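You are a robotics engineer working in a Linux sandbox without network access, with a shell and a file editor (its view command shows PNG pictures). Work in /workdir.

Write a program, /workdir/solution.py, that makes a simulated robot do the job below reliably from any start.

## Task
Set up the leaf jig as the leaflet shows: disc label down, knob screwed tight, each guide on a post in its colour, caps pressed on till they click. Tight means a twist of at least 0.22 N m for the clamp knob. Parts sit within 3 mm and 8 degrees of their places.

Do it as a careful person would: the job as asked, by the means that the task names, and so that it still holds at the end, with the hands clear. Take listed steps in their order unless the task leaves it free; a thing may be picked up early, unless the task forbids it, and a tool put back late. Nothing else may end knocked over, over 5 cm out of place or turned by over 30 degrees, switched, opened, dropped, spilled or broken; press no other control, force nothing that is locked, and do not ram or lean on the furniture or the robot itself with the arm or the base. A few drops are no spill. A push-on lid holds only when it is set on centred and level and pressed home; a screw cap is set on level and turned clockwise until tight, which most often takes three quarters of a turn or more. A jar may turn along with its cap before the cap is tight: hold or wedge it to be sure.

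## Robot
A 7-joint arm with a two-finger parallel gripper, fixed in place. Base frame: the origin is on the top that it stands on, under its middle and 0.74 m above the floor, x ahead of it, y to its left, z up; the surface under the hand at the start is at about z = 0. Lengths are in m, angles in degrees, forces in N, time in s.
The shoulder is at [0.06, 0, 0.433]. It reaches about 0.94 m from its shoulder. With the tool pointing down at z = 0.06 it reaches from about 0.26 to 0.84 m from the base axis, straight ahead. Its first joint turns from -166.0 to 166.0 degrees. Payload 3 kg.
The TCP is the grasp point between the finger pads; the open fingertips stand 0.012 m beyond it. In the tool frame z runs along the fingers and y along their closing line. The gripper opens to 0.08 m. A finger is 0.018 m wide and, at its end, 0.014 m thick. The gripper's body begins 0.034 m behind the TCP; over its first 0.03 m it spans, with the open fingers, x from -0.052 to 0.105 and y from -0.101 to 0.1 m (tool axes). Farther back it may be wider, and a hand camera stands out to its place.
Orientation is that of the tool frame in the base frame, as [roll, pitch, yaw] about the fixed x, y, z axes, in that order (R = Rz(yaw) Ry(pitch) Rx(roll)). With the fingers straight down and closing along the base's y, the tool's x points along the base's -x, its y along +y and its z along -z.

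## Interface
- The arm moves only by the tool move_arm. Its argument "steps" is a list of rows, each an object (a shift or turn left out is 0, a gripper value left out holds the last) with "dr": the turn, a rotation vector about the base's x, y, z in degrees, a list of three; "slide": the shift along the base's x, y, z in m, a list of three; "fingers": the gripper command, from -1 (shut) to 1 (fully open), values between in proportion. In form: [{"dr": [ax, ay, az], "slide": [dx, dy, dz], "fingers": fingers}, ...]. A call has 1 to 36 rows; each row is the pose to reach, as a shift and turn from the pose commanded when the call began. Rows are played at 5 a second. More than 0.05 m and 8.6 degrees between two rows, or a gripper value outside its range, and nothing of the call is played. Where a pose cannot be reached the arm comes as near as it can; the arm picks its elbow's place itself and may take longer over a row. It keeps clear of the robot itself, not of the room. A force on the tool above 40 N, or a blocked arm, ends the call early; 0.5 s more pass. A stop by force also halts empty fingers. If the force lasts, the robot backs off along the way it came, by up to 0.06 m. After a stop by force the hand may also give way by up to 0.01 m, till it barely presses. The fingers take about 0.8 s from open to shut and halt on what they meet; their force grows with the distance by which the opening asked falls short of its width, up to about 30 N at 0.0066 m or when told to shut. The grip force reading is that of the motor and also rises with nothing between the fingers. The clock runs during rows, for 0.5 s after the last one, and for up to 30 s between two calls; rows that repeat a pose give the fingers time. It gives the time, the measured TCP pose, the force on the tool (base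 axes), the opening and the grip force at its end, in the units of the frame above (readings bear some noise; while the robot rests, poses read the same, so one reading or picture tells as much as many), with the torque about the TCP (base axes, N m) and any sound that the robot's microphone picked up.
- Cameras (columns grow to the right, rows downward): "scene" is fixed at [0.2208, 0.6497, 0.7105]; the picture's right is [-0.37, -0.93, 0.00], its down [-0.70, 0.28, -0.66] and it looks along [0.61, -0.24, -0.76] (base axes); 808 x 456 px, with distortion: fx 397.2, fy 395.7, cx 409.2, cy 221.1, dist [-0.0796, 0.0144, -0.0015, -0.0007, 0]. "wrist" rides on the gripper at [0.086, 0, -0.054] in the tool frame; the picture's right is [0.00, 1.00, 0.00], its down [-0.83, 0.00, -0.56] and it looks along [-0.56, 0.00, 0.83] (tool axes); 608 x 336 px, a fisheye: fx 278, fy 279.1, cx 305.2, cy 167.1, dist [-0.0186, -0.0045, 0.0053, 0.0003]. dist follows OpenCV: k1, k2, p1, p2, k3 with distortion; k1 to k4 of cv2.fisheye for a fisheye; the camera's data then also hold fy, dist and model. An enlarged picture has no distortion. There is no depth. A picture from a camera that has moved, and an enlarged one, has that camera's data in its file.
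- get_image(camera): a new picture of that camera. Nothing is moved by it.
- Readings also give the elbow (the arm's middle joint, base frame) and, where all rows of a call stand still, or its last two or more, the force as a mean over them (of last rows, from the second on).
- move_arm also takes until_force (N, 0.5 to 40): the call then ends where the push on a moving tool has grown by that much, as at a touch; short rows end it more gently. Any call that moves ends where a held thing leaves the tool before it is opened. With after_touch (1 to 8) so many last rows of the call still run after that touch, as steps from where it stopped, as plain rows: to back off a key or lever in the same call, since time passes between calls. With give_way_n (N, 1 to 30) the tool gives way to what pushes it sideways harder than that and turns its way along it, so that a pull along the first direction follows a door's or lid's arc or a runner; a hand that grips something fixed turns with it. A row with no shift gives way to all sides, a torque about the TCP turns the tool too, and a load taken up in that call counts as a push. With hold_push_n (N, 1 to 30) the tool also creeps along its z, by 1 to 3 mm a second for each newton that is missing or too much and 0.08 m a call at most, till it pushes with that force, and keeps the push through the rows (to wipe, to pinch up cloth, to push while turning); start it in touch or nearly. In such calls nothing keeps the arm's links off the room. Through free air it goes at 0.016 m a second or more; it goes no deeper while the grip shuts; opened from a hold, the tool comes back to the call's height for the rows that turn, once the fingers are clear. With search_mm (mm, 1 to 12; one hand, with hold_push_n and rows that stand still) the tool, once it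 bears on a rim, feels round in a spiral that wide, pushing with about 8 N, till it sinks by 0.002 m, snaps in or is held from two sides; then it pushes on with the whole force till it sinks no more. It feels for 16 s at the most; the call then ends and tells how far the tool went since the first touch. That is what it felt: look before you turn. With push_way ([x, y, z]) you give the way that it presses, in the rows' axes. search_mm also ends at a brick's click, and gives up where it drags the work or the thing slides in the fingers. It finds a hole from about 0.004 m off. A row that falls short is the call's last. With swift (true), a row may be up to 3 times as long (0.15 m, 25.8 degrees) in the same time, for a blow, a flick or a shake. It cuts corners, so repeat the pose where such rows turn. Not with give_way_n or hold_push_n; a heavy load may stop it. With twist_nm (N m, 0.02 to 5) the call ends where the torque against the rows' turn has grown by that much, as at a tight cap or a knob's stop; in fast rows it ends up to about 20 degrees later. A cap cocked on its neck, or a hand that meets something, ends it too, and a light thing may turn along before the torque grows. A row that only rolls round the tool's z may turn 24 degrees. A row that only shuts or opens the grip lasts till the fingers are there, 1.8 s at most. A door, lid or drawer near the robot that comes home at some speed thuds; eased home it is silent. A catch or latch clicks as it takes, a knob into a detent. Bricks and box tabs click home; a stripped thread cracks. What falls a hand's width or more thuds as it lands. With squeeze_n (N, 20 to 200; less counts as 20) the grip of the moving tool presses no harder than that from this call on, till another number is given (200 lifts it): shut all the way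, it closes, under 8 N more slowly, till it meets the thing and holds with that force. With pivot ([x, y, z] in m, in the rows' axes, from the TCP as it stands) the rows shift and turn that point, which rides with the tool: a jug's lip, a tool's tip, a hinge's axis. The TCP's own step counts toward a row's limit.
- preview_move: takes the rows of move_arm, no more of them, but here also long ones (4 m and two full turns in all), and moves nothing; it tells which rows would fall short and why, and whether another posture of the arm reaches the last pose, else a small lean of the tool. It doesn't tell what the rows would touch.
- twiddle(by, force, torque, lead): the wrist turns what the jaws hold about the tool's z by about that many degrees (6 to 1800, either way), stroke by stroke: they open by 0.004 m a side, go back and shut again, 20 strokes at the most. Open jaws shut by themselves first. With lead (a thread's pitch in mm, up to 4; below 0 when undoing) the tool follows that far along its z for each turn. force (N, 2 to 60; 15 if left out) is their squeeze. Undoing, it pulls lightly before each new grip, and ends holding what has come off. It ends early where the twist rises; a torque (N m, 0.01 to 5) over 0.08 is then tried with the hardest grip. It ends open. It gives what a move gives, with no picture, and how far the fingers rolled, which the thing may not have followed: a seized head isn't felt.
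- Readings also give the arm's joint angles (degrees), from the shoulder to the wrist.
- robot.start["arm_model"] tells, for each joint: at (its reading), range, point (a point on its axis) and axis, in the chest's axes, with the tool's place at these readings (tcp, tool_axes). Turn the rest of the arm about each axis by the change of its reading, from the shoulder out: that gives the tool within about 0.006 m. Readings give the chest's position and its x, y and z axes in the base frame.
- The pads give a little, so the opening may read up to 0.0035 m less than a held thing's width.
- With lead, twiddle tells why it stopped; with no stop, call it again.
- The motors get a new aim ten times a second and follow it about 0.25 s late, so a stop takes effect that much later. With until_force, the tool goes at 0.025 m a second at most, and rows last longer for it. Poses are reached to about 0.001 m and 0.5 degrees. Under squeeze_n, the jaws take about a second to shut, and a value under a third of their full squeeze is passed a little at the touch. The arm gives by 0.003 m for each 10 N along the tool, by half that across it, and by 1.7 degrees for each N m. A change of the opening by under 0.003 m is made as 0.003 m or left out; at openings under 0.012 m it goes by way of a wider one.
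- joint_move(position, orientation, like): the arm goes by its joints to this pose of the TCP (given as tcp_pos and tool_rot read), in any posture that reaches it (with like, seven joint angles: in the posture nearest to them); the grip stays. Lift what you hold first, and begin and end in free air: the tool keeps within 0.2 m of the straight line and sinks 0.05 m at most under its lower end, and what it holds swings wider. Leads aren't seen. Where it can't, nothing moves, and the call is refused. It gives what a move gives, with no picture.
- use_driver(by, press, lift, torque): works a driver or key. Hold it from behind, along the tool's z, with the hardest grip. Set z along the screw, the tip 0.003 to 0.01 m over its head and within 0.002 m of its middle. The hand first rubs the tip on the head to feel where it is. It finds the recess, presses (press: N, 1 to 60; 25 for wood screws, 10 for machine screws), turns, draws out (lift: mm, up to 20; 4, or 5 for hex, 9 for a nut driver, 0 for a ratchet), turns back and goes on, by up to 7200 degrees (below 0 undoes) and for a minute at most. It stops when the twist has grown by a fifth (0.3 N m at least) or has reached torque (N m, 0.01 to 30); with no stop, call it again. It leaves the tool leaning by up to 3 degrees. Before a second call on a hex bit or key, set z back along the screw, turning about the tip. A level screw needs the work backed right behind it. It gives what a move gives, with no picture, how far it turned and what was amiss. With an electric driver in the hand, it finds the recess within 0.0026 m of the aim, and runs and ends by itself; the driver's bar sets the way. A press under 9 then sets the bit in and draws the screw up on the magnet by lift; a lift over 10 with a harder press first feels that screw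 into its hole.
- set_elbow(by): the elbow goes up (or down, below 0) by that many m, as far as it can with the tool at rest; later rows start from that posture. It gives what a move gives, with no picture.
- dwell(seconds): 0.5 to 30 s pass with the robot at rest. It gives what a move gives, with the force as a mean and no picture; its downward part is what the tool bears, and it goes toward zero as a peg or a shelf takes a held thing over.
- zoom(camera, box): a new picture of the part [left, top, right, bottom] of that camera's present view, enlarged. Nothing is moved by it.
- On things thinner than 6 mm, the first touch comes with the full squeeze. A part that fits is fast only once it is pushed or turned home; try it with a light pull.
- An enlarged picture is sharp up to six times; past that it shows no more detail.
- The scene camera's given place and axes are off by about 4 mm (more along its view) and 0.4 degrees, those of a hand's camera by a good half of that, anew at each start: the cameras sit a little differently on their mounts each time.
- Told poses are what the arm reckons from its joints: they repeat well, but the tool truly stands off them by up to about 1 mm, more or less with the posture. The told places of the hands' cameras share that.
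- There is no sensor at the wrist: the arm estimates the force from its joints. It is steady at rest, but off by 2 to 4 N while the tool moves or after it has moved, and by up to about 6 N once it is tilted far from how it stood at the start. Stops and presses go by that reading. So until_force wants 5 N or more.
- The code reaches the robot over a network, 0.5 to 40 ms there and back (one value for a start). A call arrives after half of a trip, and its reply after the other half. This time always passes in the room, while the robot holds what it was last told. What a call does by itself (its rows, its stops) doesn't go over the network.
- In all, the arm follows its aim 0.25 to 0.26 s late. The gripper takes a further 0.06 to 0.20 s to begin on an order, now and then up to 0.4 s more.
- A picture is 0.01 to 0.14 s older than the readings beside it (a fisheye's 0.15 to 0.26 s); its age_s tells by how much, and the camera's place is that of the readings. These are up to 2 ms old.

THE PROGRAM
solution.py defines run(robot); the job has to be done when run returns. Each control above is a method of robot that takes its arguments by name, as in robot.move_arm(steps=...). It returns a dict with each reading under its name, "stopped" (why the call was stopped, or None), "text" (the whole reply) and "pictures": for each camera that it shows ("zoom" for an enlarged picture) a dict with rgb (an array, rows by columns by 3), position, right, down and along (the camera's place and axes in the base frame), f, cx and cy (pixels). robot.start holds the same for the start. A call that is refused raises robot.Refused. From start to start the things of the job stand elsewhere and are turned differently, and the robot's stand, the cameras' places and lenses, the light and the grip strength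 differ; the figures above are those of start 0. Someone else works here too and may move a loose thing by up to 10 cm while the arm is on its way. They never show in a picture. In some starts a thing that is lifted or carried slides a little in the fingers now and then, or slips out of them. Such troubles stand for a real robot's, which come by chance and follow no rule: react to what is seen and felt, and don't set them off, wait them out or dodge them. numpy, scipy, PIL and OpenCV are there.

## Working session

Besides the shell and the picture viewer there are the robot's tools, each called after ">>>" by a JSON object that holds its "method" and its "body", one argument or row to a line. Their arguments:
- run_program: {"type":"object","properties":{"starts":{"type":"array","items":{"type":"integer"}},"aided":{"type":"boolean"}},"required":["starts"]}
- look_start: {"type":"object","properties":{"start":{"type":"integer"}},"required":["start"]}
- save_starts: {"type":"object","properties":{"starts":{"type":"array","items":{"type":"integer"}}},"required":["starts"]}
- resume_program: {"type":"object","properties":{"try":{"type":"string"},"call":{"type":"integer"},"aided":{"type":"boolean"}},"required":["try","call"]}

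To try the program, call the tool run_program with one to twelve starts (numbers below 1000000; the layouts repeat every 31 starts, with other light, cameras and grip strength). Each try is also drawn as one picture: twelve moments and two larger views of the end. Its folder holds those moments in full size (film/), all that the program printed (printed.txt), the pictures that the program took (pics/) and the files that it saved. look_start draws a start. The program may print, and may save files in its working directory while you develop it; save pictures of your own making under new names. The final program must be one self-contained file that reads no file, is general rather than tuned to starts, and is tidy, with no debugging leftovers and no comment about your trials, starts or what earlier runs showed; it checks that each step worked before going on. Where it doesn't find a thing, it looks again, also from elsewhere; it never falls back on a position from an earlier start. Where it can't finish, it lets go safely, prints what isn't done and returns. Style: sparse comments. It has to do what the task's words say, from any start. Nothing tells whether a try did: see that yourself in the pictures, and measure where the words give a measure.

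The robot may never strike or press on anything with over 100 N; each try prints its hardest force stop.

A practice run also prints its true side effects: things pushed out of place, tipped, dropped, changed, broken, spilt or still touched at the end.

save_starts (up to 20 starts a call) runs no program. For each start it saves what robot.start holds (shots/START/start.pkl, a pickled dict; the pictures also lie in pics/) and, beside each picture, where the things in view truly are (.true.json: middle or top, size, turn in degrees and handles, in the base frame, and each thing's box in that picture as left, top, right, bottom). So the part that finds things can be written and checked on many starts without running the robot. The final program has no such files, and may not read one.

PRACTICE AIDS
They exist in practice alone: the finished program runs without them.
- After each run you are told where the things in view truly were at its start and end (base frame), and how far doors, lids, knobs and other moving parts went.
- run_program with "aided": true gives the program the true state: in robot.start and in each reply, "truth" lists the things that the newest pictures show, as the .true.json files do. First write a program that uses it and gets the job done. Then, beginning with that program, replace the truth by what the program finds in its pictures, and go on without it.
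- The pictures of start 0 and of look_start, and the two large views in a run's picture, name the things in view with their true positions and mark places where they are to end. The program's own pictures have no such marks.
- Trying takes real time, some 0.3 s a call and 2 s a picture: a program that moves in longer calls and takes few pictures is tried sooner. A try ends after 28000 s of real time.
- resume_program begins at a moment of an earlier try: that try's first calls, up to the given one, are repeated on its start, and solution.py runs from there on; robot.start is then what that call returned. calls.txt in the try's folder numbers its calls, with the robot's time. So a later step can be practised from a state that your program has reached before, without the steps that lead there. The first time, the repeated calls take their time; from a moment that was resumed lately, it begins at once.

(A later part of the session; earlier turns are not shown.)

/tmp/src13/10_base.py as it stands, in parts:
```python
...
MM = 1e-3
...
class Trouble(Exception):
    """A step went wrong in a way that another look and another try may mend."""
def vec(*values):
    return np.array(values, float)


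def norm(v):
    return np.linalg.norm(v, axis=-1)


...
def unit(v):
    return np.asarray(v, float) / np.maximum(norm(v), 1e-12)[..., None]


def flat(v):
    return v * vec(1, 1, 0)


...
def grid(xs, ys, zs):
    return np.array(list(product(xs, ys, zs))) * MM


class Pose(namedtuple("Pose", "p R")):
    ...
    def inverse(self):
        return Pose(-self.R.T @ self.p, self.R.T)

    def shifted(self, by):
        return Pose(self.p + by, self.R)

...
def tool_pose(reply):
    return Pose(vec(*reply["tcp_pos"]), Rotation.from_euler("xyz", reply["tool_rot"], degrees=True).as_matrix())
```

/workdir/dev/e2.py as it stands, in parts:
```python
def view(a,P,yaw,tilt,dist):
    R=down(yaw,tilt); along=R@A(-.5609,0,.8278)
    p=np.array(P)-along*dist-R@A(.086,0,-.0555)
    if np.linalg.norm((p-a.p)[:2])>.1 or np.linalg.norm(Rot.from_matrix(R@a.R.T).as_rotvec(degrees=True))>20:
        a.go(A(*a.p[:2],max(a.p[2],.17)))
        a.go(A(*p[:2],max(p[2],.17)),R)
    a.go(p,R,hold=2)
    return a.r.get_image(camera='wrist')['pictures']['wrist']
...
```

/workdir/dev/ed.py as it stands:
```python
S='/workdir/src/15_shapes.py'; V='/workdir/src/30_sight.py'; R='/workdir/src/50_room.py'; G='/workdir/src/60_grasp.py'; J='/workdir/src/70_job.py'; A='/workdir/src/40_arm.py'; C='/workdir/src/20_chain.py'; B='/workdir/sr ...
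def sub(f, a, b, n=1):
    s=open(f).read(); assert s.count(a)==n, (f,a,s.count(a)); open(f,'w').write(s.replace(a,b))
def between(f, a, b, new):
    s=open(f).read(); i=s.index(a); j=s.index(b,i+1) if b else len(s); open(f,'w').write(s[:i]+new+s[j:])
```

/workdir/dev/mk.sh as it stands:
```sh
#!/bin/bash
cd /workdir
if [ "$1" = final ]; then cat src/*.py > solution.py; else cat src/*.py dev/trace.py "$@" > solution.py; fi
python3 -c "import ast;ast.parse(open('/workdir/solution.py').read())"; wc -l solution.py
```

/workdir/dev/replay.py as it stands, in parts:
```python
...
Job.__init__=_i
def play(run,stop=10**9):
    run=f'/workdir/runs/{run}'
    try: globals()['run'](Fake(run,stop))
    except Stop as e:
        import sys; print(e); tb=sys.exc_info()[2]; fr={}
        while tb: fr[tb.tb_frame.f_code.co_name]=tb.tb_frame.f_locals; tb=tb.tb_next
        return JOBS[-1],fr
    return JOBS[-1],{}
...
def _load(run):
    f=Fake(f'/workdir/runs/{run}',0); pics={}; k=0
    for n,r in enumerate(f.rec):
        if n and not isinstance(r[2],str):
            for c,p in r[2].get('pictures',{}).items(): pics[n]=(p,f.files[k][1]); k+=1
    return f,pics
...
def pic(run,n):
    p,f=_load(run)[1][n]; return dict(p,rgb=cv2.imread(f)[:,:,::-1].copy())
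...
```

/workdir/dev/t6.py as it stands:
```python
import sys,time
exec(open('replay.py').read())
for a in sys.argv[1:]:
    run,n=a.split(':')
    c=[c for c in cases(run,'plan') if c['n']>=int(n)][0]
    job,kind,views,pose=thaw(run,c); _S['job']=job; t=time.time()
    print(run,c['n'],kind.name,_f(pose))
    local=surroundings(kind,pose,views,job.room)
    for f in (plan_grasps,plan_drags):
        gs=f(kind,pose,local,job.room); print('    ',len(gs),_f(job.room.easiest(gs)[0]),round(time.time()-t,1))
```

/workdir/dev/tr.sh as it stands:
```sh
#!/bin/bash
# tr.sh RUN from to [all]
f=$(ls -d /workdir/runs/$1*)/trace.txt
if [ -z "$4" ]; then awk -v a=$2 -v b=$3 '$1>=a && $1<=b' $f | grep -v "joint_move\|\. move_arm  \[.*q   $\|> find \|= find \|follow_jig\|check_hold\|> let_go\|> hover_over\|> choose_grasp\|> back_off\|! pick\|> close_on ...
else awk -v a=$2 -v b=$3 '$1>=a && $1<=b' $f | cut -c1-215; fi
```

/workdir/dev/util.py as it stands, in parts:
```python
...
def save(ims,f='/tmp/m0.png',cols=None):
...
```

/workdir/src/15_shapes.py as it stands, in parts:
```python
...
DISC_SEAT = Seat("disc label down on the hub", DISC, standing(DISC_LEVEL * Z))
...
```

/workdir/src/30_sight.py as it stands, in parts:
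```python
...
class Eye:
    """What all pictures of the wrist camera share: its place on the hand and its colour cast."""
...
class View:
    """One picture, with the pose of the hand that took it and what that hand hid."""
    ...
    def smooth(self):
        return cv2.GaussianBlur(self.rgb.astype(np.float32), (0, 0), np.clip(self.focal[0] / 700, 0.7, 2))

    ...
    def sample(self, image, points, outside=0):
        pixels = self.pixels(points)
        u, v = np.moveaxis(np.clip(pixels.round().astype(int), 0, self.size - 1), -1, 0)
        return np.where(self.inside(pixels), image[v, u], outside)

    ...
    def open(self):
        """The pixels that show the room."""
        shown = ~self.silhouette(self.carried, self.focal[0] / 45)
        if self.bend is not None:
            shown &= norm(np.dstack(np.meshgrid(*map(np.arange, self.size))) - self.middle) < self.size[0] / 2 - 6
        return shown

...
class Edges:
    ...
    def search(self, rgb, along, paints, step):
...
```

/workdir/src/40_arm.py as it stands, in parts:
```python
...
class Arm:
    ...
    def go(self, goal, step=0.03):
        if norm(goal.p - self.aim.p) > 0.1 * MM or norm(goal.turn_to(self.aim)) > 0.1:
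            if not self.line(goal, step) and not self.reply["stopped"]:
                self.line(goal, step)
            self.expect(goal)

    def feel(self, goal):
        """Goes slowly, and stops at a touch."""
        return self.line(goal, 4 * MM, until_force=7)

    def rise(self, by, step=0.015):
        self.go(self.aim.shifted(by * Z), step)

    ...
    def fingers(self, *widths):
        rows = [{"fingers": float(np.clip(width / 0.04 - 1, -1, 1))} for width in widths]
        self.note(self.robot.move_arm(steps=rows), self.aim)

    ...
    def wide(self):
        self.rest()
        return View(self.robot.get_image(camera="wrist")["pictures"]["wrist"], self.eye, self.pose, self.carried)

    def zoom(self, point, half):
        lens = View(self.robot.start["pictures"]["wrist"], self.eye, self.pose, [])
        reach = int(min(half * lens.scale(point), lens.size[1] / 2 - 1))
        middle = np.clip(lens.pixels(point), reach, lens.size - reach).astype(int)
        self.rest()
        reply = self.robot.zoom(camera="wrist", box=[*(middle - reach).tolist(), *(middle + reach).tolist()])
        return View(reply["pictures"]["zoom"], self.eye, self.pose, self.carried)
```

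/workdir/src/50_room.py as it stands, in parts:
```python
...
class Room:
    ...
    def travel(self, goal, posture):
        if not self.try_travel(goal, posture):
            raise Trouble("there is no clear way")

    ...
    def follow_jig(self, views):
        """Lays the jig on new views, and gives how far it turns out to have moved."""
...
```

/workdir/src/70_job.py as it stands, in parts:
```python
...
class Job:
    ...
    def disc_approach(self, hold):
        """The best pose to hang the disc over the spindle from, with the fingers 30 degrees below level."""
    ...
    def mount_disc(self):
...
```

```bash
cd /workdir/dev && cat > t10.py <<'E'
exec(open('replay.py').read())
run=sys.argv[1]
f,pics=_load(run)
ns=[n for n in sorted(pics) if f.rec[n][0]=='zoom' and f.rec[n-1][2].get('width',1)<0.002]
ims=[cv2.resize(np.clip(pic(run,n)['rgb']*1.5,0,255).astype(np.uint8),(300,300),interpolation=cv2.INTER_AREA) for n in ns]
print(ns,[pic(run,n)['rgb'].shape for n in ns[:3]])
save(ims[0::3]+ims[1::3]+ims[2::3],cols=6)
E
python3 t10.py 016_start10; ./tr.sh 016_start10 92 150 all | grep until_force
```

```text
[97, 99, 101, 105, 107, 109, 115, 117, 119, 124, 126, 128, 133, 135, 137, 140, 142, 144] [(608, 608, 3), (608, 608, 3), (608, 608, 3)]
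 103 . move_arm {'until_force': 7} [220.4 468.6  76.1] F [2.3 0.4 2.3] w 0.0004 37.7 q   
 113 . move_arm {'until_force': 7} [220.2 462.4  78.1] F [1.6 0.4 0.5] w 0.0003 37.4 q  stopped in row 8: the force on the tool changed by as much as was asked; the commanded pose now lies on the ro 
 122 . move_arm {'until_force': 7} [226.8 468.5  75.2] F [ 2.4 -0.2  1.3] w 0.0003 37.7 q   
 131 . move_arm {'until_force': 7} [212.7 468.6  75.4] F [1.4 0.5 1.2] w 0.0003 37.2 q   
```

View /tmp/m0.png

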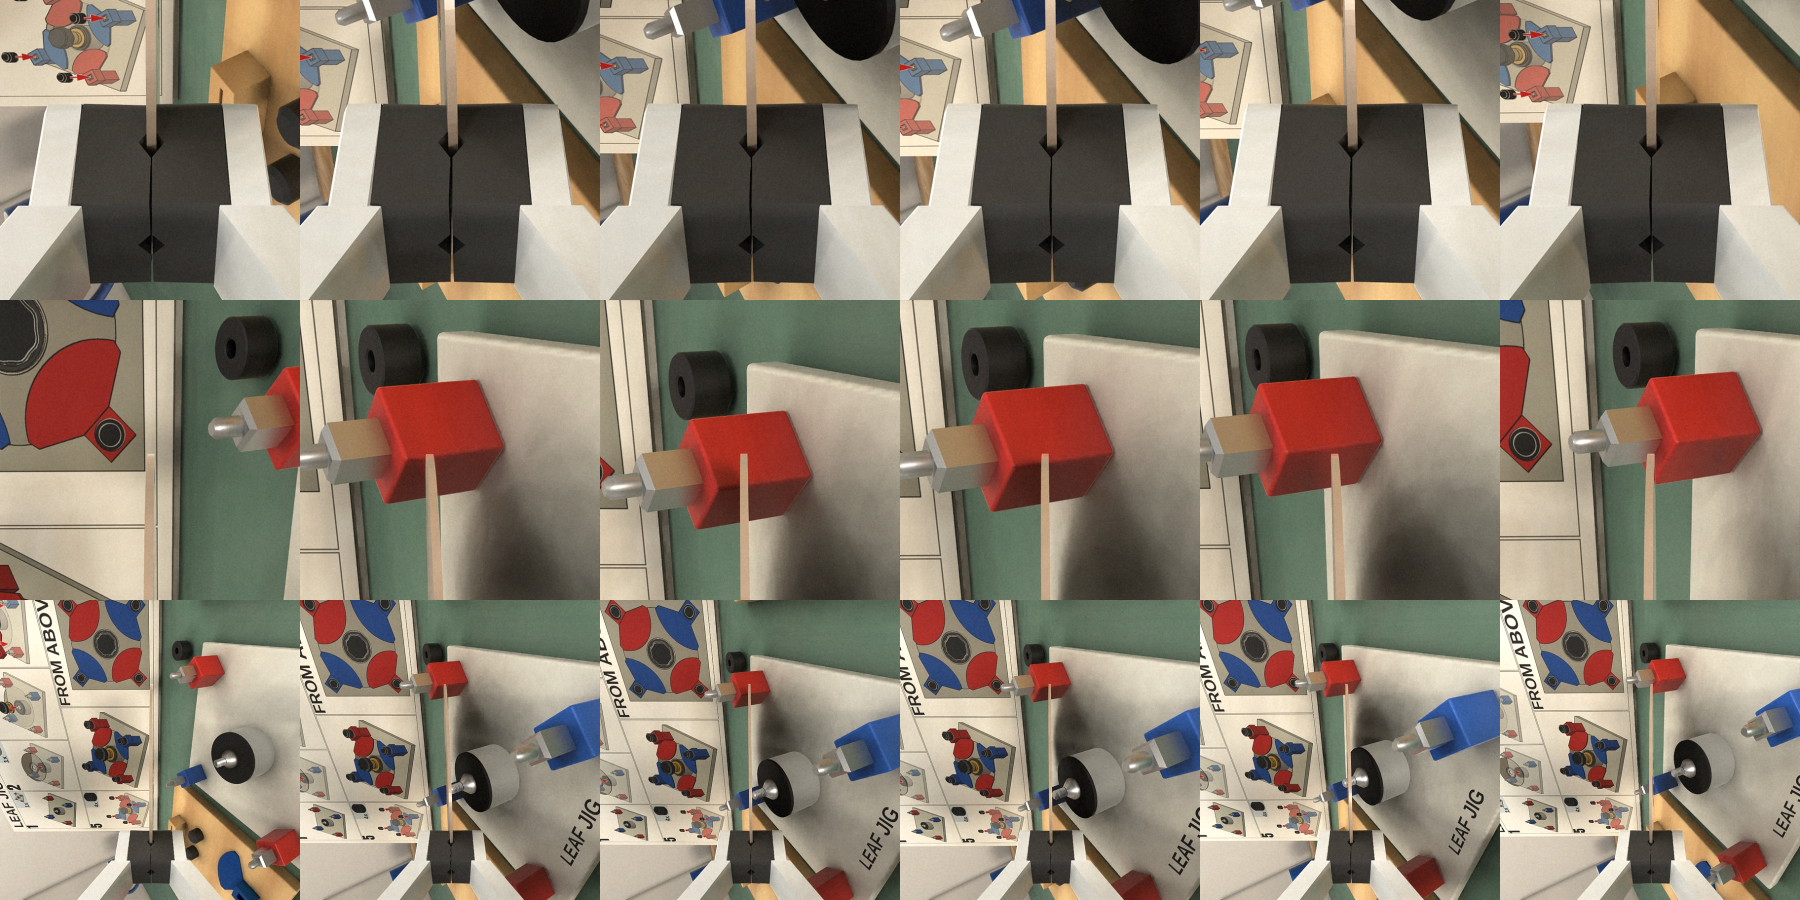

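```bash
cd /workdir/dev && cat > t10.py <<'E'
exec(open('replay.py').read())
import re
for run in sys.argv[1:]:
    f,pics=_load(run)
    ns=[n for n in sorted(pics) if f.rec[n][0]=='zoom' and f.rec[n-1][2].get('width',1)<0.002][::3]
    eye=Eye(f.start); m=re.search(r'mount \[(.*)\]',open(f'/workdir/runs/{run}/trace.txt').read()).group(1)
    print(eye.mount.p/MM,m)
    globals()['OWN']=None
    job,_=play(run,70); eye=job.arm.eye
    for n in ns:
        hand=tool_pose(f.rec[n-1][2]); view=View(pic(run,n),eye,hand,[])
        depths=np.arange(-5.5,11,0.25)
        light=view.sample(view.smooth[...,0],hand@grid([8.8],np.linspace(-0.5,0.5,7),depths)).reshape(7,-1).mean(0)
        dark=np.median(view.sample(view.smooth[...,0],hand@grid([8.8],[-4,4],depths)))
        edge=depths[np.cumsum(light-(dark+light[-8:].mean())/2).argmin()]
        t=[t for t in f.rec[n][2]['truth'] if t['name']=='recordable disc']
        print(n,edge+59.35,dark,light[::4].round(), t and (hand.inverse@vec(*t[0]['centre']))/MM)
E
python3 t10.py 016_start10 016_start3
```

```text
[ 84.8  -0.  -55.8]  86.1   1.  -57.5Traceback (most recent call last):
  File "/workdir/dev/t10.py", line 9, in <module>
    job,_=play(run,70); eye=job.arm.eye
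          ~~~~^^^^^^^^
  File "<string>", line 34, in play
TypeError: 'str' object is not callable
```

```bash
cd /workdir/dev && sed -i 's/\brun\b/rn/g' t10.py && sed -i 's/^def play(run,stop=10\*\*9):/_RUN=run\ndef play(run,stop=10**9):/; s/globals()\[.run.\](Fake/_RUN(Fake/' replay.py && python3 t10.py 016_start10 016_start3
```

```text
[ 84.8  -0.  -55.8]  86.1   1.  -57.5
calls 71 wall 11 cpu 11
end
97 62.6 43.525017 [ 35.  38.  38.  37.  39.  41.  26.  21.  70.  75.  82.  83.  83.  87.  93. 104. 105.] [-0.8  0.3 62. ]
105 62.1 43.09997 [ 34.  35.  33.  32.  34.  36.  22.  24.  77.  82.  87.  91.  95.  99. 103. 114. 116.] [-0.1 -3.1 62.1]
115 62.35 40.799522 [ 34.  35.  35.  35.  36.  37.  25.  20.  70.  77.  80.  83.  85.  85.  91. 108. 109.] [-0.5 -0.3 61.7]
124 62.6 44.969994 [ 38.  38.  39.  39.  40.  42.  28.  23.  76.  83.  85.  87.  88.  91.  98. 120. 121.] [-0.3 -0.  62.6]
133 62.1 45.333588 [ 36.  36.  37.  37.  37.  39.  25.  25.  80.  87.  91.  96.  99. 100. 105. 120. 121.] [-0.2 -1.9 62.6]
140 62.85 42.67647 [ 36.  37.  37.  37.  38.  40.  27.  21.  71.  76.  81.  82.  84.  88.  94. 110. 112.] [-0.7  0.5 62.2]
[ 84.8   0.3 -55.8]  83.2  -0.3 -50.8
calls 142 wall 11 cpu 11
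end
98 57.1 69.94967 [ 57.  74. 106. 112. 122. 123. 126. 128. 128. 135. 144. 144. 143. 146. 149. 160. 165.] [-0.5  0.7 54.9]
106 57.1 66.06596 [ 55.  71. 108. 115. 125. 126. 130. 130. 133. 139. 147. 148. 146. 147. 150. 176. 183.] [-0.6 -0.1 55. ]
115 57.6 60.7497 [ 51.  66. 101. 107. 116. 119. 122. 125. 129. 134. 141. 142. 139. 140. 144. 170. 177.] [-0.  -0.2 54.9]
124 57.1 62.947224 [ 54.  68. 106. 113. 122. 124. 128. 130. 131. 136. 144. 146. 144. 145. 146. 166. 173.] [-0.5 -0.7 55.1]
133 55.6 68.08471 [ 59.  79. 126. 134. 142. 145. 149. 155. 159. 164. 171. 172. 169. 171. 172. 177. 183.] [-0.9 -0.9 55.3]
140 57.85 62.757133 [ 53.  66.  98. 104. 112. 115. 118. 117. 119. 125. 133. 135. 134. 137. 137. 156. 181.] [-0.3  0.4 55.5]
```

```bash
cd /workdir && python3 - <<'E'
exec(open('/workdir/dev/ed.py').read())
between(J,'    def place_disc(self):','    def mount_disc(self):','''    def check_disc_hold(self):
        """Reads how deep the disc sits off where its rim crosses the dark side of the pads; gives how far it slid."""
        arm, depths = self.arm, np.arange(-5.5, 11, 0.25)
        view = arm.zoom(arm.pose @ (vec(9, 0, 3) * MM), 0.018)
        rim, pads = (view.sample(view.smooth[..., 0], arm.pose @ grid([8.8], ys, depths)).reshape(len(ys), -1)
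                     for ys in (np.linspace(-0.5, 0.5, 7), [-4, 4]))
        rim, dark = rim.mean(0), np.median(pads)
        if rim[-8:].mean() < 1.3 * dark:
            arm.held = None
            raise Trouble("the disc slipped out")
        crossing = depths[np.cumsum(rim - 0.75 * dark - 0.25 * rim[-8:].mean()).argmin()]
        before = arm.held.pose
        arm.held = arm.held._replace(pose=Pose((crossing + 59.35) * MM * Z, before.R))
        return norm(arm.held.pose.p - before.p)

    def place_disc(self):
        """Hangs the disc on the spindle, and lets it tip flat by opening the fingers slowly."""
        arm, room = self.arm, self.room
        cost, home, posture = self.disc_approach(arm.held.pose)
        if cost > 20:
            raise Trouble("there is no room to bring the disc to the jig")
        room.travel(home.shifted(0.06 * Z), posture)
        middle = home @ arm.held.pose.p - room.jig.p
        room.follow_jig([arm.wide()])
        self.check_disc_hold()
        home = Pose(room.jig.p + middle - home.R @ arm.held.pose.p, home.R)
        arm.go(home.shifted(0.025 * Z))
        arm.feel(home)
        if self.check_disc_hold() > 2 * MM or norm(arm.pose.p - home.p) > 3 * MM:
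            raise Trouble("the disc didn't go over the spindle")
        for width in (0.03, 0.055, 0.08):
            arm.fingers(*np.linspace(arm.width + 4 * MM, width, 5))
        arm.held, self.pending, self.secured = None, DISC_SEAT, True
        arm.go(arm.aim.shifted(-0.03 * unit(flat(home.R[:, 2]))), 0.005)
        arm.rise(0.08)

''')
E
dev/mk.sh
```

```text
1845 solution.py
```

>>> {"method": "run_program", "body": {
  "starts": [8,9,11,13,14,16,17,19,20,21,22,23],
  "aided": true
}}

```text
start 8: the program ran to its end; ended at 875 s after 548 calls; force stops 0; side effects: none; picture: runs/017_start8/film.png
truly, at the start (base frame, m): leaf jig base middle [0.52, 0.145, 0.029], turned -135.0 degrees; recordable disc middle [0.72, 0.234, 0.071], turned 42.0 degrees; red arc guide middle [0.704, 0.371, 0.019], turned 46.0 degrees; blue arc guide middle [0.605, 0.334, 0.019], turned -21.0 degrees; red arc guide middle [0.378, 0.048, 0.019], turned 136.0 degrees; blue arc guide middle [0.309, -0.019, 0.019], turned 136.0 degrees; black post cap middle [0.725, 0.279, 0.019], turned 117.0 degrees; black post cap middle [0.676, 0.231, 0.019], turned 137.0 degrees; black post cap middle [0.459, -0.022, 0.019], turned -2.0 degrees; black post cap middle [0.521, -0.004, 0.007], turned -158.0 degrees; clamp knob middle [0.376, -0.104, 0.029], turned 57.0 degrees; leaf jig leaflet middle [0.663, -0.045, 0.133], turned -136.0 degrees; jig knob board middle [0.373, -0.014, 0.006], turned -134.0 degrees; orange club t-shirt middle [0.214, -0.265, 0.039], its own corners (two of the hem, then the upper outer ends) [[0.135, -0.208, 0.006], [0.186, -0.283, 0.006], [0.221, -0.362, 0.005], [0.246, -0.182, 0.005]], the middle of its top edge [0.31, -0.309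, 0.015], 21% lying open; shirt basket middle [0.212, -0.269, 0.033], turned -135.0 degrees
truly, at the end (base frame, m): leaf jig base middle [0.518, 0.145, 0.029], turned -135.0 degrees; recordable disc middle [0.518, 0.144, 0.037], turned 44.0 degrees; red arc guide middle [0.519, 0.202, 0.044], turned 90.0 degrees; blue arc guide middle [0.459, 0.145, 0.044], turned -180.0 degrees; red arc guide middle [0.519, 0.088, 0.044], turned -90.0 degrees; blue arc guide middle [0.579, 0.145, 0.044], turned -1.0 degrees; black post cap middle [0.518, 0.222, 0.058], turned 91.0 degrees; black post cap middle [0.595, 0.145, 0.058], turned 106.0 degrees; black post cap middle [0.518, 0.068, 0.058], turned 99.0 degrees; black post cap middle [0.441, 0.145, 0.058], turned -132.0 degrees; clamp knob middle [0.518, 0.145, 0.054], turned 89.0 degrees; leaf jig leaflet middle [0.663, -0.045, 0.133], turned -136.0 degrees; jig knob board middle [0.373, -0.014, 0.006], turned -134.0 degrees; jig disc board middle [0.679, 0.28, 0.016], turned -138.0 degrees
The leaf jig is set up.
calls 548 wall 1060 cpu 53

start 9: the program ran to its end; ended at 1091 s after 734 calls; force stops 0; side effects: none; picture: runs/017_start9/film.png
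truly, at the start (base frame, m): leaf jig base middle [0.52, 0.145, 0.029], turned -135.0 degrees; recordable disc middle [0.729, 0.243, 0.071], turned 52.0 degrees; red arc guide middle [0.682, 0.392, 0.019], turned -122.0 degrees; blue arc guide middle [0.618, 0.27, 0.019], turned 142.0 degrees; red arc guide middle [0.381, 0.048, 0.019], turned 135.0 degrees; blue arc guide middle [0.31, -0.018, 0.019], turned 135.0 degrees; black post cap middle [0.589, 0.331, 0.007], turned -93.0 degrees; black post cap middle [0.703, 0.303, 0.019], turned 91.0 degrees; black post cap middle [0.521, 0.005, 0.007], turned 136.0 degrees; black post cap middle [0.458, 0.004, 0.019], turned 23.0 degrees; clamp knob middle [0.42, -0.091, 0.029], turned -45.0 degrees; leaf jig leaflet middle [0.662, -0.088, 0.133], turned -136.0 degrees; jig knob board middle [0.375, -0.014, 0.006], turned -135.0 degrees; orange club t-shirt middle [0.214, -0.265, 0.039], its own corners (two of the hem, then the upper outer ends) [[0.135, -0.208, 0.006], [0.186, -0.283, 0.006], [0.221, -0.362, 0.005], [0.246, -0.182, 0.005]], the middle of its top edge [0.31, -0.309, 0.015], 21% lying open
truly, at the end (base frame, m): leaf jig base middle [0.519, 0.144, 0.029], turned -135.0 degrees; recordable disc middle [0.519, 0.144, 0.037], turned 44.0 degrees; red arc guide middle [0.519, 0.201, 0.044], turned 90.0 degrees; blue arc guide middle [0.459, 0.144, 0.044], turned 180.0 degrees; red arc guide middle [0.519, 0.087, 0.044], turned -90.0 degrees; blue arc guide middle [0.579, 0.144, 0.044], turned 0.0 degrees; black post cap middle [0.596, 0.144, 0.058], turned -73.0 degrees; black post cap middle [0.518, 0.067, 0.058], turned 70.0 degrees; black post cap middle [0.519, 0.221, 0.058], turned 102.0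 degrees; black post cap middle [0.442, 0.145, 0.058], turned 92.0 degrees; clamp knob middle [0.519, 0.144, 0.054], turned -28.0 degrees; leaf jig leaflet middle [0.662, -0.088, 0.133], turned -136.0 degrees; jig disc board middle [0.681, 0.281, 0.016], turned -128.0 degrees; jig knob board middle [0.375, -0.014, 0.006], turned -135.0 degrees
Trying again: the arm didn't get there (stopped in row 6: the held thing left the tool; the commanded pose is now the measured one)
Trying again: it found no way there; nothing moved
The leaf jig is set up.
calls 734 wall 1183 cpu 72

start 11: the program ran to its end; ended at 622 s after 380 calls; force stops 0; side effects: none; picture: runs/017_start11/film.png
truly, at the start (base frame, m): leaf jig base middle [0.265, 0.52, 0.029], turned -90.0 degrees; recordable disc middle [0.337, 0.735, 0.071], turned 90.0 degrees; red arc guide middle [0.181, 0.79, 0.017], turned 103.0 degrees; blue arc guide middle [0.17, 0.67, 0.015], turned 78.0 degrees; red arc guide middle [0.204, 0.393, 0.019], turned -78.0 degrees; blue arc guide middle [0.232, 0.257, 0.019], turned -180.0 degrees; black post cap middle [0.257, 0.734, 0.019], turned 20.0 degrees; black post cap middle [0.283, 0.684, 0.019], turned -58.0 degrees; black post cap middle [0.302, 0.402, 0.019], turned -6.0 degrees; black post cap middle [0.263, 0.187, 0.007], turned -17.0 degrees; clamp knob middle [0.34, 0.28, 0.029], turned 92.0 degrees; jig knob board middle [0.275, 0.305, 0.006], turned -90.0 degrees; leaf jig leaflet middle [0.541, 0.582, 0.133], turned -93.0 degrees; jig disc board middle [0.275, 0.735, 0.016], turned -90.0 degrees; orange club t-shirt middle [0.339, 0.014, 0.039], its own corners (two of the hem, then the upper outer ends) [[0.242,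 -0.002, 0.006], [0.331, -0.019, 0.006], [0.412, -0.05, 0.005], [0.303, 0.095, 0.005]], the middle of its top edge [0.438, 0.051, 0.015], 21% lying open; shirt basket middle [0.34, 0.01, 0.033], turned -90.0 degrees
truly, at the end (base frame, m): leaf jig base middle [0.264, 0.52, 0.029], turned -90.0 degrees; recordable disc middle [0.264, 0.52, 0.037], turned 91.0 degrees; red arc guide middle [0.139, 0.84, 0.007], turned 102.0 degrees; blue arc guide middle [0.17, 0.67, 0.015], turned 78.0 degrees; red arc guide middle [0.305, 0.48, 0.044], turned -45.0 degrees; blue arc guide middle [0.232, 0.257, 0.019], turned -180.0 degrees; black post cap middle [0.257, 0.734, 0.019], turned 20.0 degrees; black post cap middle [0.283, 0.684, 0.019], turned -58.0 degrees; clamp knob middle [0.264, 0.52, 0.054], turned 108.0 degrees; jig disc board middle [0.275, 0.735, 0.016], turned -90.0 degrees
Trying again: the red guide is no longer where it was
Trying again: there is no clear way to the red guide
Trying again: there is no clear way to the red guide
Trying again: there is no clear way to the red guide
Trying again: there is no clear way to the red guide
Trying again: there is no clear way to the red guide
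Trying again: there is no clear way to the red guide
Trying again: there is no clear way to the red guide
Trying again: there is no clear way to the red guide
^^^^^^
SystemError: dev abort

calls 380 wall 712 cpu 58

start 13: the program ran to its end; ended at 1124 s after 779 calls; force stops 0; side effects: none; picture: runs/017_start13/film.png
truly, at the start (base frame, m): leaf jig base middle [0.265, 0.42, 0.029], turned -90.0 degrees; recordable disc middle [0.335, 0.632, 0.071], turned 93.0 degrees; red arc guide middle [0.232, 0.676, 0.019], turned -177.0 degrees; blue arc guide middle [0.176, 0.571, 0.016], turned 166.0 degrees; red arc guide middle [0.222, 0.281, 0.019], turned -137.0 degrees; blue arc guide middle [0.232, 0.157, 0.019], turned 180.0 degrees; black post cap middle [0.172, 0.68, 0.007], turned 126.0 degrees; black post cap middle [0.295, 0.673, 0.019], turned -6.0 degrees; black post cap middle [0.305, 0.306, 0.019], turned -156.0 degrees; black post cap middle [0.325, 0.069, 0.007], turned -24.0 degrees; clamp knob middle [0.401, 0.107, 0.018], turned 89.0 degrees; jig disc board middle [0.274, 0.63, 0.016], turned -87.0 degrees
truly, at the end (base frame, m): leaf jig base middle [0.266, 0.419, 0.029], turned -90.0 degrees; recordable disc middle [0.266, 0.419, 0.037], turned 89.0 degrees; red arc guide middle [0.226, 0.459, 0.044], turned 135.0 degrees; blue arc guide middle [0.308, 0.461, 0.044], turned 45.0 degrees; red arc guide middle [0.306, 0.379, 0.044], turned -45.0 degrees; blue arc guide middle [0.223, 0.376, 0.044], turned -135.0 degrees; black post cap middle [0.211, 0.473, 0.058], turned -151.0 degrees; black post cap middle [0.32, 0.364, 0.058], turned -34.0 degrees; black post cap middle [0.32, 0.473, 0.058],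 turned 172.0 degrees; black post cap middle [0.211, 0.364, 0.058], turned 33.0 degrees; clamp knob middle [0.266, 0.419, 0.054], turned 71.0 degrees; jig knob board middle [0.275, 0.205, 0.006], turned -90.0 degrees; jig disc board middle [0.274, 0.63, 0.016], turned -87.0 degrees; leaf jig leaflet middle [0.512, 0.448, 0.133], turned -91.0 degrees
Trying again: the knob is no longer where it was
Trying again: the arm didn't get there (stopped in row 3: the held thing left the tool; the commanded pose is now the measured one)
Trying again: no knob was found
The leaf jig is set up.
calls 779 wall 1268 cpu 80

start 14: the program ran to its end; ended at 931 s after 597 calls; force stops 0; side effects: none; picture: runs/017_start14/film.png
truly, at the start (base frame, m): leaf jig base middle [0.51, 0.162, 0.029], turned 124.0 degrees; recordable disc middle [0.722, 0.246, 0.071], turned 45.0 degrees; red arc guide middle [0.732, 0.452, 0.007], turned -178.0 degrees; blue arc guide middle [0.608, 0.283, 0.019], turned -137.0 degrees; red arc guide middle [0.39, 0.044, 0.019], turned 136.0 degrees; blue arc guide middle [0.321, -0.023, 0.019], turned 136.0 degrees; black post cap middle [0.649, 0.351, 0.019], turned -11.0 degrees; black post cap middle [0.697, 0.259, 0.019], turned 57.0 degrees; black post cap middle [0.275, -0.133, 0.009], turned 171.0 degrees; black post cap middle [0.379, -0.103, 0.019], turned -107.0 degrees; clamp knob middle [0.502, -0.015, 0.029], turned 22.0 degrees; leaf jig leaflet middle [0.703, -0.057, 0.133], turned -139.0 degrees; jig knob board middle [0.385, -0.018, 0.006], turned -134.0 degrees; orange club t-shirt middle [0.214, -0.265, 0.039], its own corners (two of the hem, then the upper outer ends) [[0.135, -0.208, 0.006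], [0.186, -0.283, 0.006], [0.221, -0.362, 0.005], [0.246, -0.182, 0.005]], the middle of its top edge [0.31, -0.309, 0.015], 21% lying open; shirt basket middle [0.212, -0.269, 0.033], turned -135.0 degrees
truly, at the end (base frame, m): leaf jig base middle [0.509, 0.162, 0.029], turned 124.0 degrees; recordable disc middle [0.509, 0.161, 0.037], turned 34.0 degrees; red arc guide middle [0.565, 0.151, 0.044], turned -11.0 degrees; blue arc guide middle [0.498, 0.103, 0.044], turned -101.0 degrees; red arc guide middle [0.453, 0.173, 0.044], turned 169.0 degrees; blue arc guide middle [0.52, 0.22, 0.044], turned 80.0 degrees; black post cap middle [0.433, 0.176, 0.058], turned -13.0 degrees; black post cap middle [0.494, 0.086, 0.058], turned 13.0 degrees; black post cap middle [0.584, 0.147, 0.058], turned 13.0 degrees; black post cap middle [0.523, 0.237, 0.058], turned -62.0 degrees; clamp knob middle [0.509, 0.162, 0.054], turned 42.0 degrees; jig knob board middle [0.385, -0.018, 0.006], turned -134.0 degrees; leaf jig leaflet middle [0.703, -0.057, 0.133], turned -139.0 degrees; jig disc board middle [0.679, 0.29, 0.016], turned -135.0 degrees
The leaf jig is set up.
calls 597 wall 1107 cpu 58

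start 16: the program ran to its end; ended at 1027 s after 677 calls; force stops 0; side effects: none; picture: runs/017_start16/film.png
truly, at the start (base frame, m): leaf jig base middle [0.265, 0.37, 0.029], turned -90.0 degrees; recordable disc middle [0.341, 0.584, 0.071], turned 88.0 degrees; red arc guide middle [0.227, 0.726, 0.007], turned -150.0 degrees; blue arc guide middle [0.166, 0.536, 0.013], turned -34.0 degrees; red arc guide middle [0.232, 0.222, 0.019], turned 88.0 degrees; blue arc guide middle [0.232, 0.107, 0.019], turned -180.0 degrees; black post cap middle [0.317, 0.624, 0.019], turned -106.0 degrees; black post cap middle [0.261, 0.536, 0.019], turned 99.0 degrees; black post cap middle [0.378, 0.083, 0.007], turned 80.0 degrees; black post cap middle [0.359, 0.199, 0.019], turned 3.0 degrees; clamp knob middle [0.405, 0.009, 0.018], turned 179.0 degrees; leaf jig leaflet middle [0.542, 0.341, 0.133], turned -85.0 degrees; jig knob board middle [0.275, 0.155, 0.006], turned -90.0 degrees; jig disc board middle [0.28, 0.585, 0.016], turned -92.0 degrees
truly, at the end (base frame, m): leaf jig base middle [0.265, 0.369, 0.029], turned -90.0 degrees; recordable disc middle [0.265, 0.369, 0.037], turned 89.0 degrees; red arc guide middle [0.305, 0.329, 0.044], turned -45.0 degrees; blue arc guide middle [0.308, 0.411, 0.044], turned 45.0 degrees; red arc guide middle [0.225, 0.409, 0.044], turned 135.0 degrees; blue arc guide middle [0.223, 0.327, 0.044], turned -135.0 degrees; black post cap middle [0.32, 0.315, 0.058], turned -137.0 degrees; black post cap middle [0.211, 0.315, 0.058], turned 17.0 degrees; black post cap middle [0.211, 0.424, 0.058], turned 65.0 degrees; black post cap middle [0.32, 0.423, 0.058], turned 75.0 degrees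; clamp knob middle [0.265, 0.369, 0.054], turned 66.0 degrees; jig knob board middle [0.275, 0.155, 0.006], turned -90.0 degrees; jig disc board middle [0.28, 0.585, 0.016], turned -91.0 degrees; leaf jig leaflet middle [0.542, 0.341, 0.133], turned -85.0 degrees
Trying again: there is no clear way
The leaf jig is set up.
calls 677 wall 1144 cpu 69

start 17: the program ran to its end; ended at 969 s after 629 calls; force stops 0; side effects: none; picture: runs/017_start17/film.png
truly, at the start (base frame, m): leaf jig base middle [0.52, 0.145, 0.029], turned -135.0 degrees; recordable disc middle [0.716, 0.236, 0.071], turned 40.0 degrees; red arc guide middle [0.712, 0.404, 0.019], turned 176.0 degrees; blue arc guide middle [0.564, 0.292, 0.019], turned -125.0 degrees; red arc guide middle [0.382, 0.088, 0.019], turned 103.0 degrees; blue arc guide middle [0.31, -0.018, 0.019], turned 135.0 degrees; black post cap middle [0.78, 0.294, 0.019], turned 34.0 degrees; black post cap middle [0.671, 0.252, 0.019], turned -173.0 degrees; black post cap middle [0.477, 0.001, 0.019], turned 20.0 degrees; black post cap middle [0.339, -0.09, 0.019], turned 123.0 degrees; clamp knob middle [0.444, -0.117, 0.017], turned -137.0 degrees; jig knob board middle [0.375, -0.014, 0.006], turned -135.0 degrees; leaf jig leaflet middle [0.644, -0.091, 0.133], turned -136.0 degrees; jig disc board middle [0.676, 0.283, 0.016], turned -140.0 degrees
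truly, at the end (base frame, m): leaf jig base middle [0.519, 0.145, 0.029], turned -135.0 degrees; recordable disc middle [0.519, 0.145, 0.037], turned 45.0 degrees; red arc guide middle [0.519, 0.089, 0.044], turned -90.0 degrees; blue arc guide middle [0.579, 0.145, 0.044], turned 0.0 degrees; red arc guide middle [0.519, 0.201, 0.044], turned 90.0 degrees; blue arc guide middle [0.459, 0.145, 0.044], turned -180.0 degrees; black post cap middle [0.442, 0.145, 0.058], turned 25.0 degrees; black post cap middle [0.596, 0.145, 0.058], turned 161.0 degrees; black post cap middle [0.519, 0.222, 0.058], turned 42.0 degrees; black post cap middle [0.519, 0.068, 0.058], turned -58.0 degrees; clamp knob middle [0.519, 0.145, 0.054], turned 109.0 degrees; jig knob board middle [0.375, -0.014, 0.006], turned -135.0 degrees; leaf jig leaflet middle [0.644, -0.091, 0.133], turned -136.0 degrees; jig disc board middle [0.676, 0.283, 0.016], turned -140.0 degrees
The leaf jig is set up.
calls 629 wall 1136 cpu 63

start 19: the program ran to its end; ended at 1390 s after 989 calls; force stops 0; side effects: none; picture: runs/017_start19/film.png
truly, at the start (base frame, m): leaf jig base middle [0.531, 0.208, 0.029], turned -147.0 degrees; recordable disc middle [0.758, 0.281, 0.071], turned 45.0 degrees; red arc guide middle [0.702, 0.425, 0.019], turned 161.0 degrees; blue arc guide middle [0.65, 0.322, 0.019], turned 135.0 degrees; red arc guide middle [0.416, 0.083, 0.019], turned 135.0 degrees; blue arc guide middle [0.346, 0.018, 0.019], turned 135.0 degrees; black post cap middle [0.792, 0.418, 0.009], turned 129.0 degrees; black post cap middle [0.699, 0.293, 0.019], turned -28.0 degrees; black post cap middle [0.364, -0.06, 0.019], turned 177.0 degrees; black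 post cap middle [0.45, -0.028, 0.019], turned -28.0 degrees; clamp knob middle [0.413, -0.089, 0.029], turned -124.0 degrees; jig knob board middle [0.41, 0.021, 0.006], turned -135.0 degrees; jig disc board middle [0.714, 0.325, 0.016], turned -135.0 degrees; leaf jig leaflet middle [0.743, -0.006, 0.133], turned -138.0 degrees
truly, at the end (base frame, m): leaf jig base middle [0.53, 0.208, 0.029], turned -147.0 degrees; recordable disc middle [0.53, 0.208, 0.037], turned 33.0 degrees; red arc guide middle [0.542, 0.264, 0.044], turned 79.0 degrees; blue arc guide middle [0.589, 0.195, 0.044], turned -11.0 degrees; red arc guide middle [0.519, 0.153, 0.044], turned -102.0 degrees; blue arc guide middle [0.471, 0.22, 0.044], turned 168.0 degrees; black post cap middle [0.605, 0.192, 0.058], turned -131.0 degrees; black post cap middle [0.515, 0.132, 0.058], turned 87.0 degrees; black post cap middle [0.455, 0.223, 0.058], turned -102.0 degrees; black post cap middle [0.545, 0.283, 0.058], turned -8.0 degrees; clamp knob middle [0.53, 0.208, 0.054], turned -98.0 degrees; jig disc board middle [0.714, 0.325, 0.016], turned -135.0 degrees; leaf jig leaflet middle [0.743, -0.006, 0.133], turned -138.0 degrees; jig knob board middle [0.41, 0.021, 0.006], turned -135.0 degrees
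Trying again: the knob is no longer where it was
Trying again: the arm didn't get there (stopped in row 6: the held thing left the tool; the commanded pose is now the measured one)
Trying again: there is no clear way to the cap
Trying again: it found no way there; nothing moved
Trying again: there is no clear way to the cap
Trying again: no cap was found
Trying again: there is no clear way to the cap
Trying again: it found no way there; nothing moved
The leaf jig is set up.
calls 989 wall 1462 cpu 115

start 20: the program ran to its end; ended at 1029 s after 674 calls; force stops 0; side effects: none; picture: runs/017_start20/film.png
truly, at the start (base frame, m): leaf jig base middle [0.265, 0.37, 0.029], turned -90.0 degrees; recordable disc middle [0.335, 0.567, 0.071], turned 88.0 degrees; red arc guide middle [0.191, 0.67, 0.019], turned 128.0 degrees; blue arc guide middle [0.228, 0.524, 0.019], turned 178.0 degrees; red arc guide middle [0.247, 0.227, 0.019], turned 62.0 degrees; blue arc guide middle [0.24, 0.12, 0.019], turned 178.0 degrees; black post cap middle [0.341, 0.682, 0.007], turned -65.0 degrees; black post cap middle [0.292, 0.52, 0.019], turned 37.0 degrees; black post cap middle [0.362, 0.263, 0.019], turned -34.0 degrees; black post cap middle [0.34, 0.046, 0.009], turned -5.0 degrees; clamp knob middle [0.334, 0.132, 0.029], turned -80.0 degrees; jig disc board middle [0.273, 0.57, 0.016], turned -92.0 degrees; jig knob board middle [0.272, 0.168, 0.006], turned -94.0 degrees; leaf jig leaflet middle [0.538, 0.293, 0.133], turned -81.0 degrees
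truly, at the end (base frame, m): leaf jig base middle [0.265, 0.37, 0.029], turned -90.0 degrees; recordable disc middle [0.265, 0.37, 0.037], turned 90.0 degrees; red arc guide middle [0.225, 0.41, 0.044], turned 135.0 degrees; blue arc guide middle [0.308, 0.412, 0.044], turned 46.0 degrees; red arc guide middle [0.305, 0.329, 0.044], turned -45.0 degrees; blue arc guide middle [0.223, 0.327, 0.044], turned -135.0 degrees; black post cap middle [0.32, 0.315, 0.058], turned -63.0 degrees; black post cap middle [0.32, 0.424, 0.058], turned 18.0 degrees; black post cap middle [0.211, 0.424, 0.058], turned -48.0 degrees; black post cap middle [0.211, 0.315, 0.058], turned -63.0 degrees; clamp knob middle [0.265, 0.37, 0.054], turned -42.0 degrees; jig knob board middle [0.272, 0.168, 0.006], turned -94.0 degrees; jig disc board middle [0.273, 0.57, 0.016], turned -92.0 degrees; leaf jig leaflet middle [0.538, 0.293, 0.133], turned -81.0 degrees
The leaf jig is set up.
calls 674 wall 1170 cpu 70

start 21: the program ran to its end; ended at 1106 s after 750 calls; force stops 0; side effects: none; picture: runs/017_start21/film.png
truly, at the start (base frame, m): leaf jig base middle [0.265, 0.42, 0.029], turned -90.0 degrees; recordable disc middle [0.341, 0.633, 0.071], turned 85.0 degrees; red arc guide middle [0.183, 0.75, 0.015], turned -159.0 degrees; blue arc guide middle [0.187, 0.639, 0.018], turned 166.0 degrees; red arc guide middle [0.239, 0.264, 0.019], turned 178.0 degrees; blue arc guide middle [0.232, 0.168, 0.019], turned 178.0 degrees; black post cap middle [0.295, 0.756, 0.009], turned 171.0 degrees; black post cap middle [0.321, 0.72, 0.019], turned -156.0 degrees; black post cap middle [0.255, 0.074, 0.007], turned 65.0 degrees; black post cap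 middle [0.345, 0.095, 0.007], turned -16.0 degrees; clamp knob middle [0.402, 0.171, 0.018], turned -94.0 degrees; jig disc board middle [0.279, 0.638, 0.016], turned -95.0 degrees
truly, at the end (base frame, m): leaf jig base middle [0.265, 0.42, 0.029], turned -90.0 degrees; recordable disc middle [0.265, 0.42, 0.037], turned 90.0 degrees; red arc guide middle [0.305, 0.38, 0.044], turned -43.0 degrees; blue arc guide middle [0.223, 0.378, 0.044], turned -135.0 degrees; red arc guide middle [0.225, 0.461, 0.044], turned 135.0 degrees; blue arc guide middle [0.308, 0.463, 0.044], turned 45.0 degrees; black post cap middle [0.319, 0.475, 0.058], turned 22.0 degrees; black post cap middle [0.211, 0.475, 0.058], turned -167.0 degrees; black post cap middle [0.32, 0.366, 0.058], turned -47.0 degrees; black post cap middle [0.211, 0.366, 0.058], turned 99.0 degrees; clamp knob middle [0.265, 0.42, 0.054], turned 62.0 degrees; jig knob board middle [0.277, 0.214, 0.006], turned -92.0 degrees; leaf jig leaflet middle [0.535, 0.487, 0.133], turned -92.0 degrees; jig disc board middle [0.279, 0.638, 0.016], turned -94.0 degrees
The leaf jig is set up.
calls 750 wall 1256 cpu 78

start 22: the program ran to its end; ended at 915 s after 586 calls; force stops 0; side effects: none; picture: runs/017_start22/film.png
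truly, at the start (base frame, m): leaf jig base middle [0.52, 0.145, 0.029], turned -135.0 degrees; recordable disc middle [0.722, 0.246, 0.071], turned 45.0 degrees; red arc guide middle [0.703, 0.385, 0.019], turned 103.0 degrees; blue arc guide middle [0.583, 0.299, 0.019], turned -134.0 degrees; red arc guide middle [0.386, 0.052, 0.019], turned 138.0 degrees; blue arc guide middle [0.319, -0.017, 0.019], turned 138.0 degrees; black post cap middle [0.697, 0.276, 0.019], turned -98.0 degrees; black post cap middle [0.66, 0.175, 0.019], turned -40.0 degrees; black post cap middle [0.476, 0.039, 0.019], turned -44.0 degrees; black post cap middle [0.345, -0.11, 0.019], turned 111.0 degrees; clamp knob middle [0.389, -0.079, 0.029], turned -46.0 degrees; jig knob board middle [0.383, -0.01, 0.006], turned -132.0 degrees; orange club t-shirt middle [0.214, -0.265, 0.039], its own corners (two of the hem, then the upper outer ends) [[0.135, -0.208, 0.006], [0.186, -0.283, 0.006], [0.221, -0.362, 0.005], [0.246, -0.182, 0.005]], the middle of its top edge [0.31, -0.309, 0.015], 21% lying open; leaf jig leaflet middle [0.772, 0.035, 0.133], turned -140.0 degrees; shirt basket middle [0.212, -0.269, 0.033], turned -135.0 degrees
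truly, at the end (base frame, m): leaf jig base middle [0.519, 0.145, 0.029], turned -135.0 degrees; recordable disc middle [0.519, 0.145, 0.037], turned 45.0 degrees; red arc guide middle [0.519, 0.202, 0.044], turned 90.0 degrees; blue arc guide middle [0.459, 0.145, 0.044], turned -180.0 degrees; red arc guide middle [0.519, 0.088, 0.044], turned -90.0 degrees; blue arc guide middle [0.579, 0.145, 0.044], turned 1.0 degrees; black post cap middle [0.518, 0.222, 0.058], turned -112.0 degrees; black post cap middle [0.596, 0.145, 0.058], turned 136.0 degrees; black post cap middle [0.519, 0.068, 0.058], turned -29.0 degrees; black post cap middle [0.442, 0.145, 0.058], turned -145.0 degrees; clamp knob middle [0.519, 0.145, 0.054], turned -12.0 degrees; leaf jig leaflet middle [0.772, 0.035, 0.133], turned -140.0 degrees; jig disc board middle [0.679, 0.29, 0.016], turned -135.0 degrees; jig knob board middle [0.383, -0.01, 0.006], turned -132.0 degrees
Trying again: the blue guide is no longer where it was
The leaf jig is set up.
calls 586 wall 1083 cpu 56

start 23: the program ran to its end; ended at 678 s after 428 calls; force stops 0; side effects: none; picture: runs/017_start23/film.png
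truly, at the start (base frame, m): leaf jig base middle [0.491, 0.192, 0.029], turned -49.0 degrees; recordable disc middle [0.722, 0.246, 0.071], turned 45.0 degrees; red arc guide middle [0.775, 0.429, 0.007], turned 135.0 degrees; blue arc guide middle [0.614, 0.286, 0.019], turned 135.0 degrees; red arc guide middle [0.396, 0.05, 0.019], turned -3.0 degrees; blue arc guide middle [0.311, -0.029, 0.019], turned -178.0 degrees; black post cap middle [0.708, 0.288, 0.019], turned 6.0 degrees; black post cap middle [0.652, 0.197, 0.019], turned 108.0 degrees; black post cap middle [0.518, 0.011, 0.007], turned -170.0 degrees; black post cap middle [0.356, -0.14, 0.019], turned -76.0 degrees; clamp knob middle [0.436, -0.064, 0.029], turned -4.0 degrees; jig disc board middle [0.679, 0.29, 0.016], turned -135.0 degrees
truly, at the end (base frame, m): leaf jig base middle [0.491, 0.192, 0.029], turned -49.0 degrees; recordable disc middle [0.491, 0.192, 0.037], turned 40.0 degrees; red arc guide middle [0.778, 0.43, 0.007], turned 135.0 degrees; blue arc guide middle [0.495, 0.252, 0.044], turned 87.0 degrees; red arc guide middle [0.547, 0.188, 0.044], turned -4.0 degrees; blue arc guide middle [0.311, -0.029, 0.019], turned -178.0 degrees; black post cap middle [0.708, 0.288, 0.019], turned 6.0 degrees; black post cap middle [0.652, 0.197, 0.019], turned 108.0 degrees; black post cap middle [0.518, 0.011, 0.007], turned -170.0 degrees; black post cap middle [0.356, -0.14, 0.019], turned -76.0 degrees; clamp knob middle [0.491, 0.192, 0.054], turned 27.0 degrees; jig disc board middle [0.679, 0.29, 0.016], turned -135.0 degrees; mug middle [1.075, 0.339, 0.048], turned 85.0 degrees
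Trying again: the fingers didn't come down on the part
Trying again: there is no clear way to the red guide
Trying again: there is no clear way to the red guide
Trying again: there is no clear way to the red guide
Trying again: there is no clear way to the red guide
Trying again: there is no clear way to the red guide
Trying again: there is no clear way to the red guide
Trying again: there is no clear way to the red guide
Trying again: there is no clear way to the red guide
^^^^^^
SystemError: dev abort

calls 428 wall 786 cpu 59
```

```bash
cd /workdir/dev && ./tr.sh 017_start23 250 330 | grep -v "^ *[0-9]* *fit" | tail -32; python3 t6.py 017_start23:250 017_start23:330 017_start11:280
```

```text
 280   = recognise Fit(<[761.1 443.   -0. ] tilt 0.1@145 x@-44.9> s=0.89 sup=362) 1.0s
 280     truth red arc guide [ 0.5 -0.4 -0.6] 0
 280  > plan red guide <[761.1 443.   -0. ] tilt 0.1@145 x@-44.9> [V,V,V]
 280   = plan_grasps [17] 0.2s
 280   = plan_drags [27] 0.9s
 280  = plan [Drag(<[758.7 429.6  18.8] tilt 150.0@80 x@80.0> by [ 65.8 -23.9   0. ] cost 6.74),[ 28.  80.   2.  49.  36.  38. 102.]] 1.3s
 285  > drag Drag(<[758.7 429.3  18.8] tilt 150.0@80 x@80.0> by [ 65.8 -23.9   0. ] cost 6.74)
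 287   . move_arm {'until_force': 7} [759.  429.3  27.3] F [1.8 0.6 0.6] w 0.0 20.7 q  stopped in row 4: the force on the tool changed by as much as was asked; the commanded pose now lies on the ro 
 287  ! drag Trouble("the fingers didn't come down on the part")
 289 > pick red guide
 289   = best_lead [761.1 443.   17. ] 0.0s
 289   > examine red guide [761.1 443.   17. ]
 305   = examine [[V,V,V],[781.6 425.3  17. ]] 1.2s
 305   = recognise Fit(<[763.2 443.9  -0.6] tilt 0.6@125 x@-45.0> s=0.98 sup=387) 1.0s
 305     truth red arc guide [-0.5 -0.5 -1. ] 0
 305  > plan red guide <[763.2 443.9  -0.6] tilt 0.6@125 x@-45.0> [V,V,V]
 305   = plan_grasps [31] 0.2s
 305   = plan_drags [57] 1.2s
 305  ! plan Trouble('there is no clear way to the red guide')
 306 > pick red guide
 306   = best_lead [781.6 425.3  17. ] 0.0s
 306   > examine red guide [781.6 425.3  17. ]
 321   = examine [[V,V,V],[784.2 423.8  17. ]] 1.2s
 321   = recognise Fit(<[763.3 444.1  -0.2] tilt 0.5@136 x@-44.9> s=0.97 sup=411) 1.1s
 321     truth red arc guide [-0.4 -0.3 -0.6] 0
 321  > plan red guide <[763.3 444.1  -0.2] tilt 0.5@136 x@-44.9> [V,V,V]
 321   = plan_grasps [20] 0.2s
 321   = plan_drags [41] 1.1s
 321  ! plan Trouble('there is no clear way to the red guide')
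 322 > pick red guide
 322   = best_lead [784.2 423.8  17. ] 0.0s
 322   > examine red guide [784.2 423.8  17. ]
017_start23 280 red guide <[761.1 443.   -0. ] tilt 0.1@145 x@-44.9>
     17 None 0.6
     27 Drag(<[758.7 429.6  18.8] tilt 150.0@80 x@80.0> by [ 65.8 -23.9   0. ] cost 6.74) 1.5
017_start23 339 red guide <[763.1 444.    0.1] tilt 0.4@126 x@-44.9>
     14 None 0.5
     24 None 1.5
017_start11 294 red guide <[134.5 860.1   0.6] tilt 0.8@72 x@-78.4>
     48 None 0.7
     100 None 2.2
```

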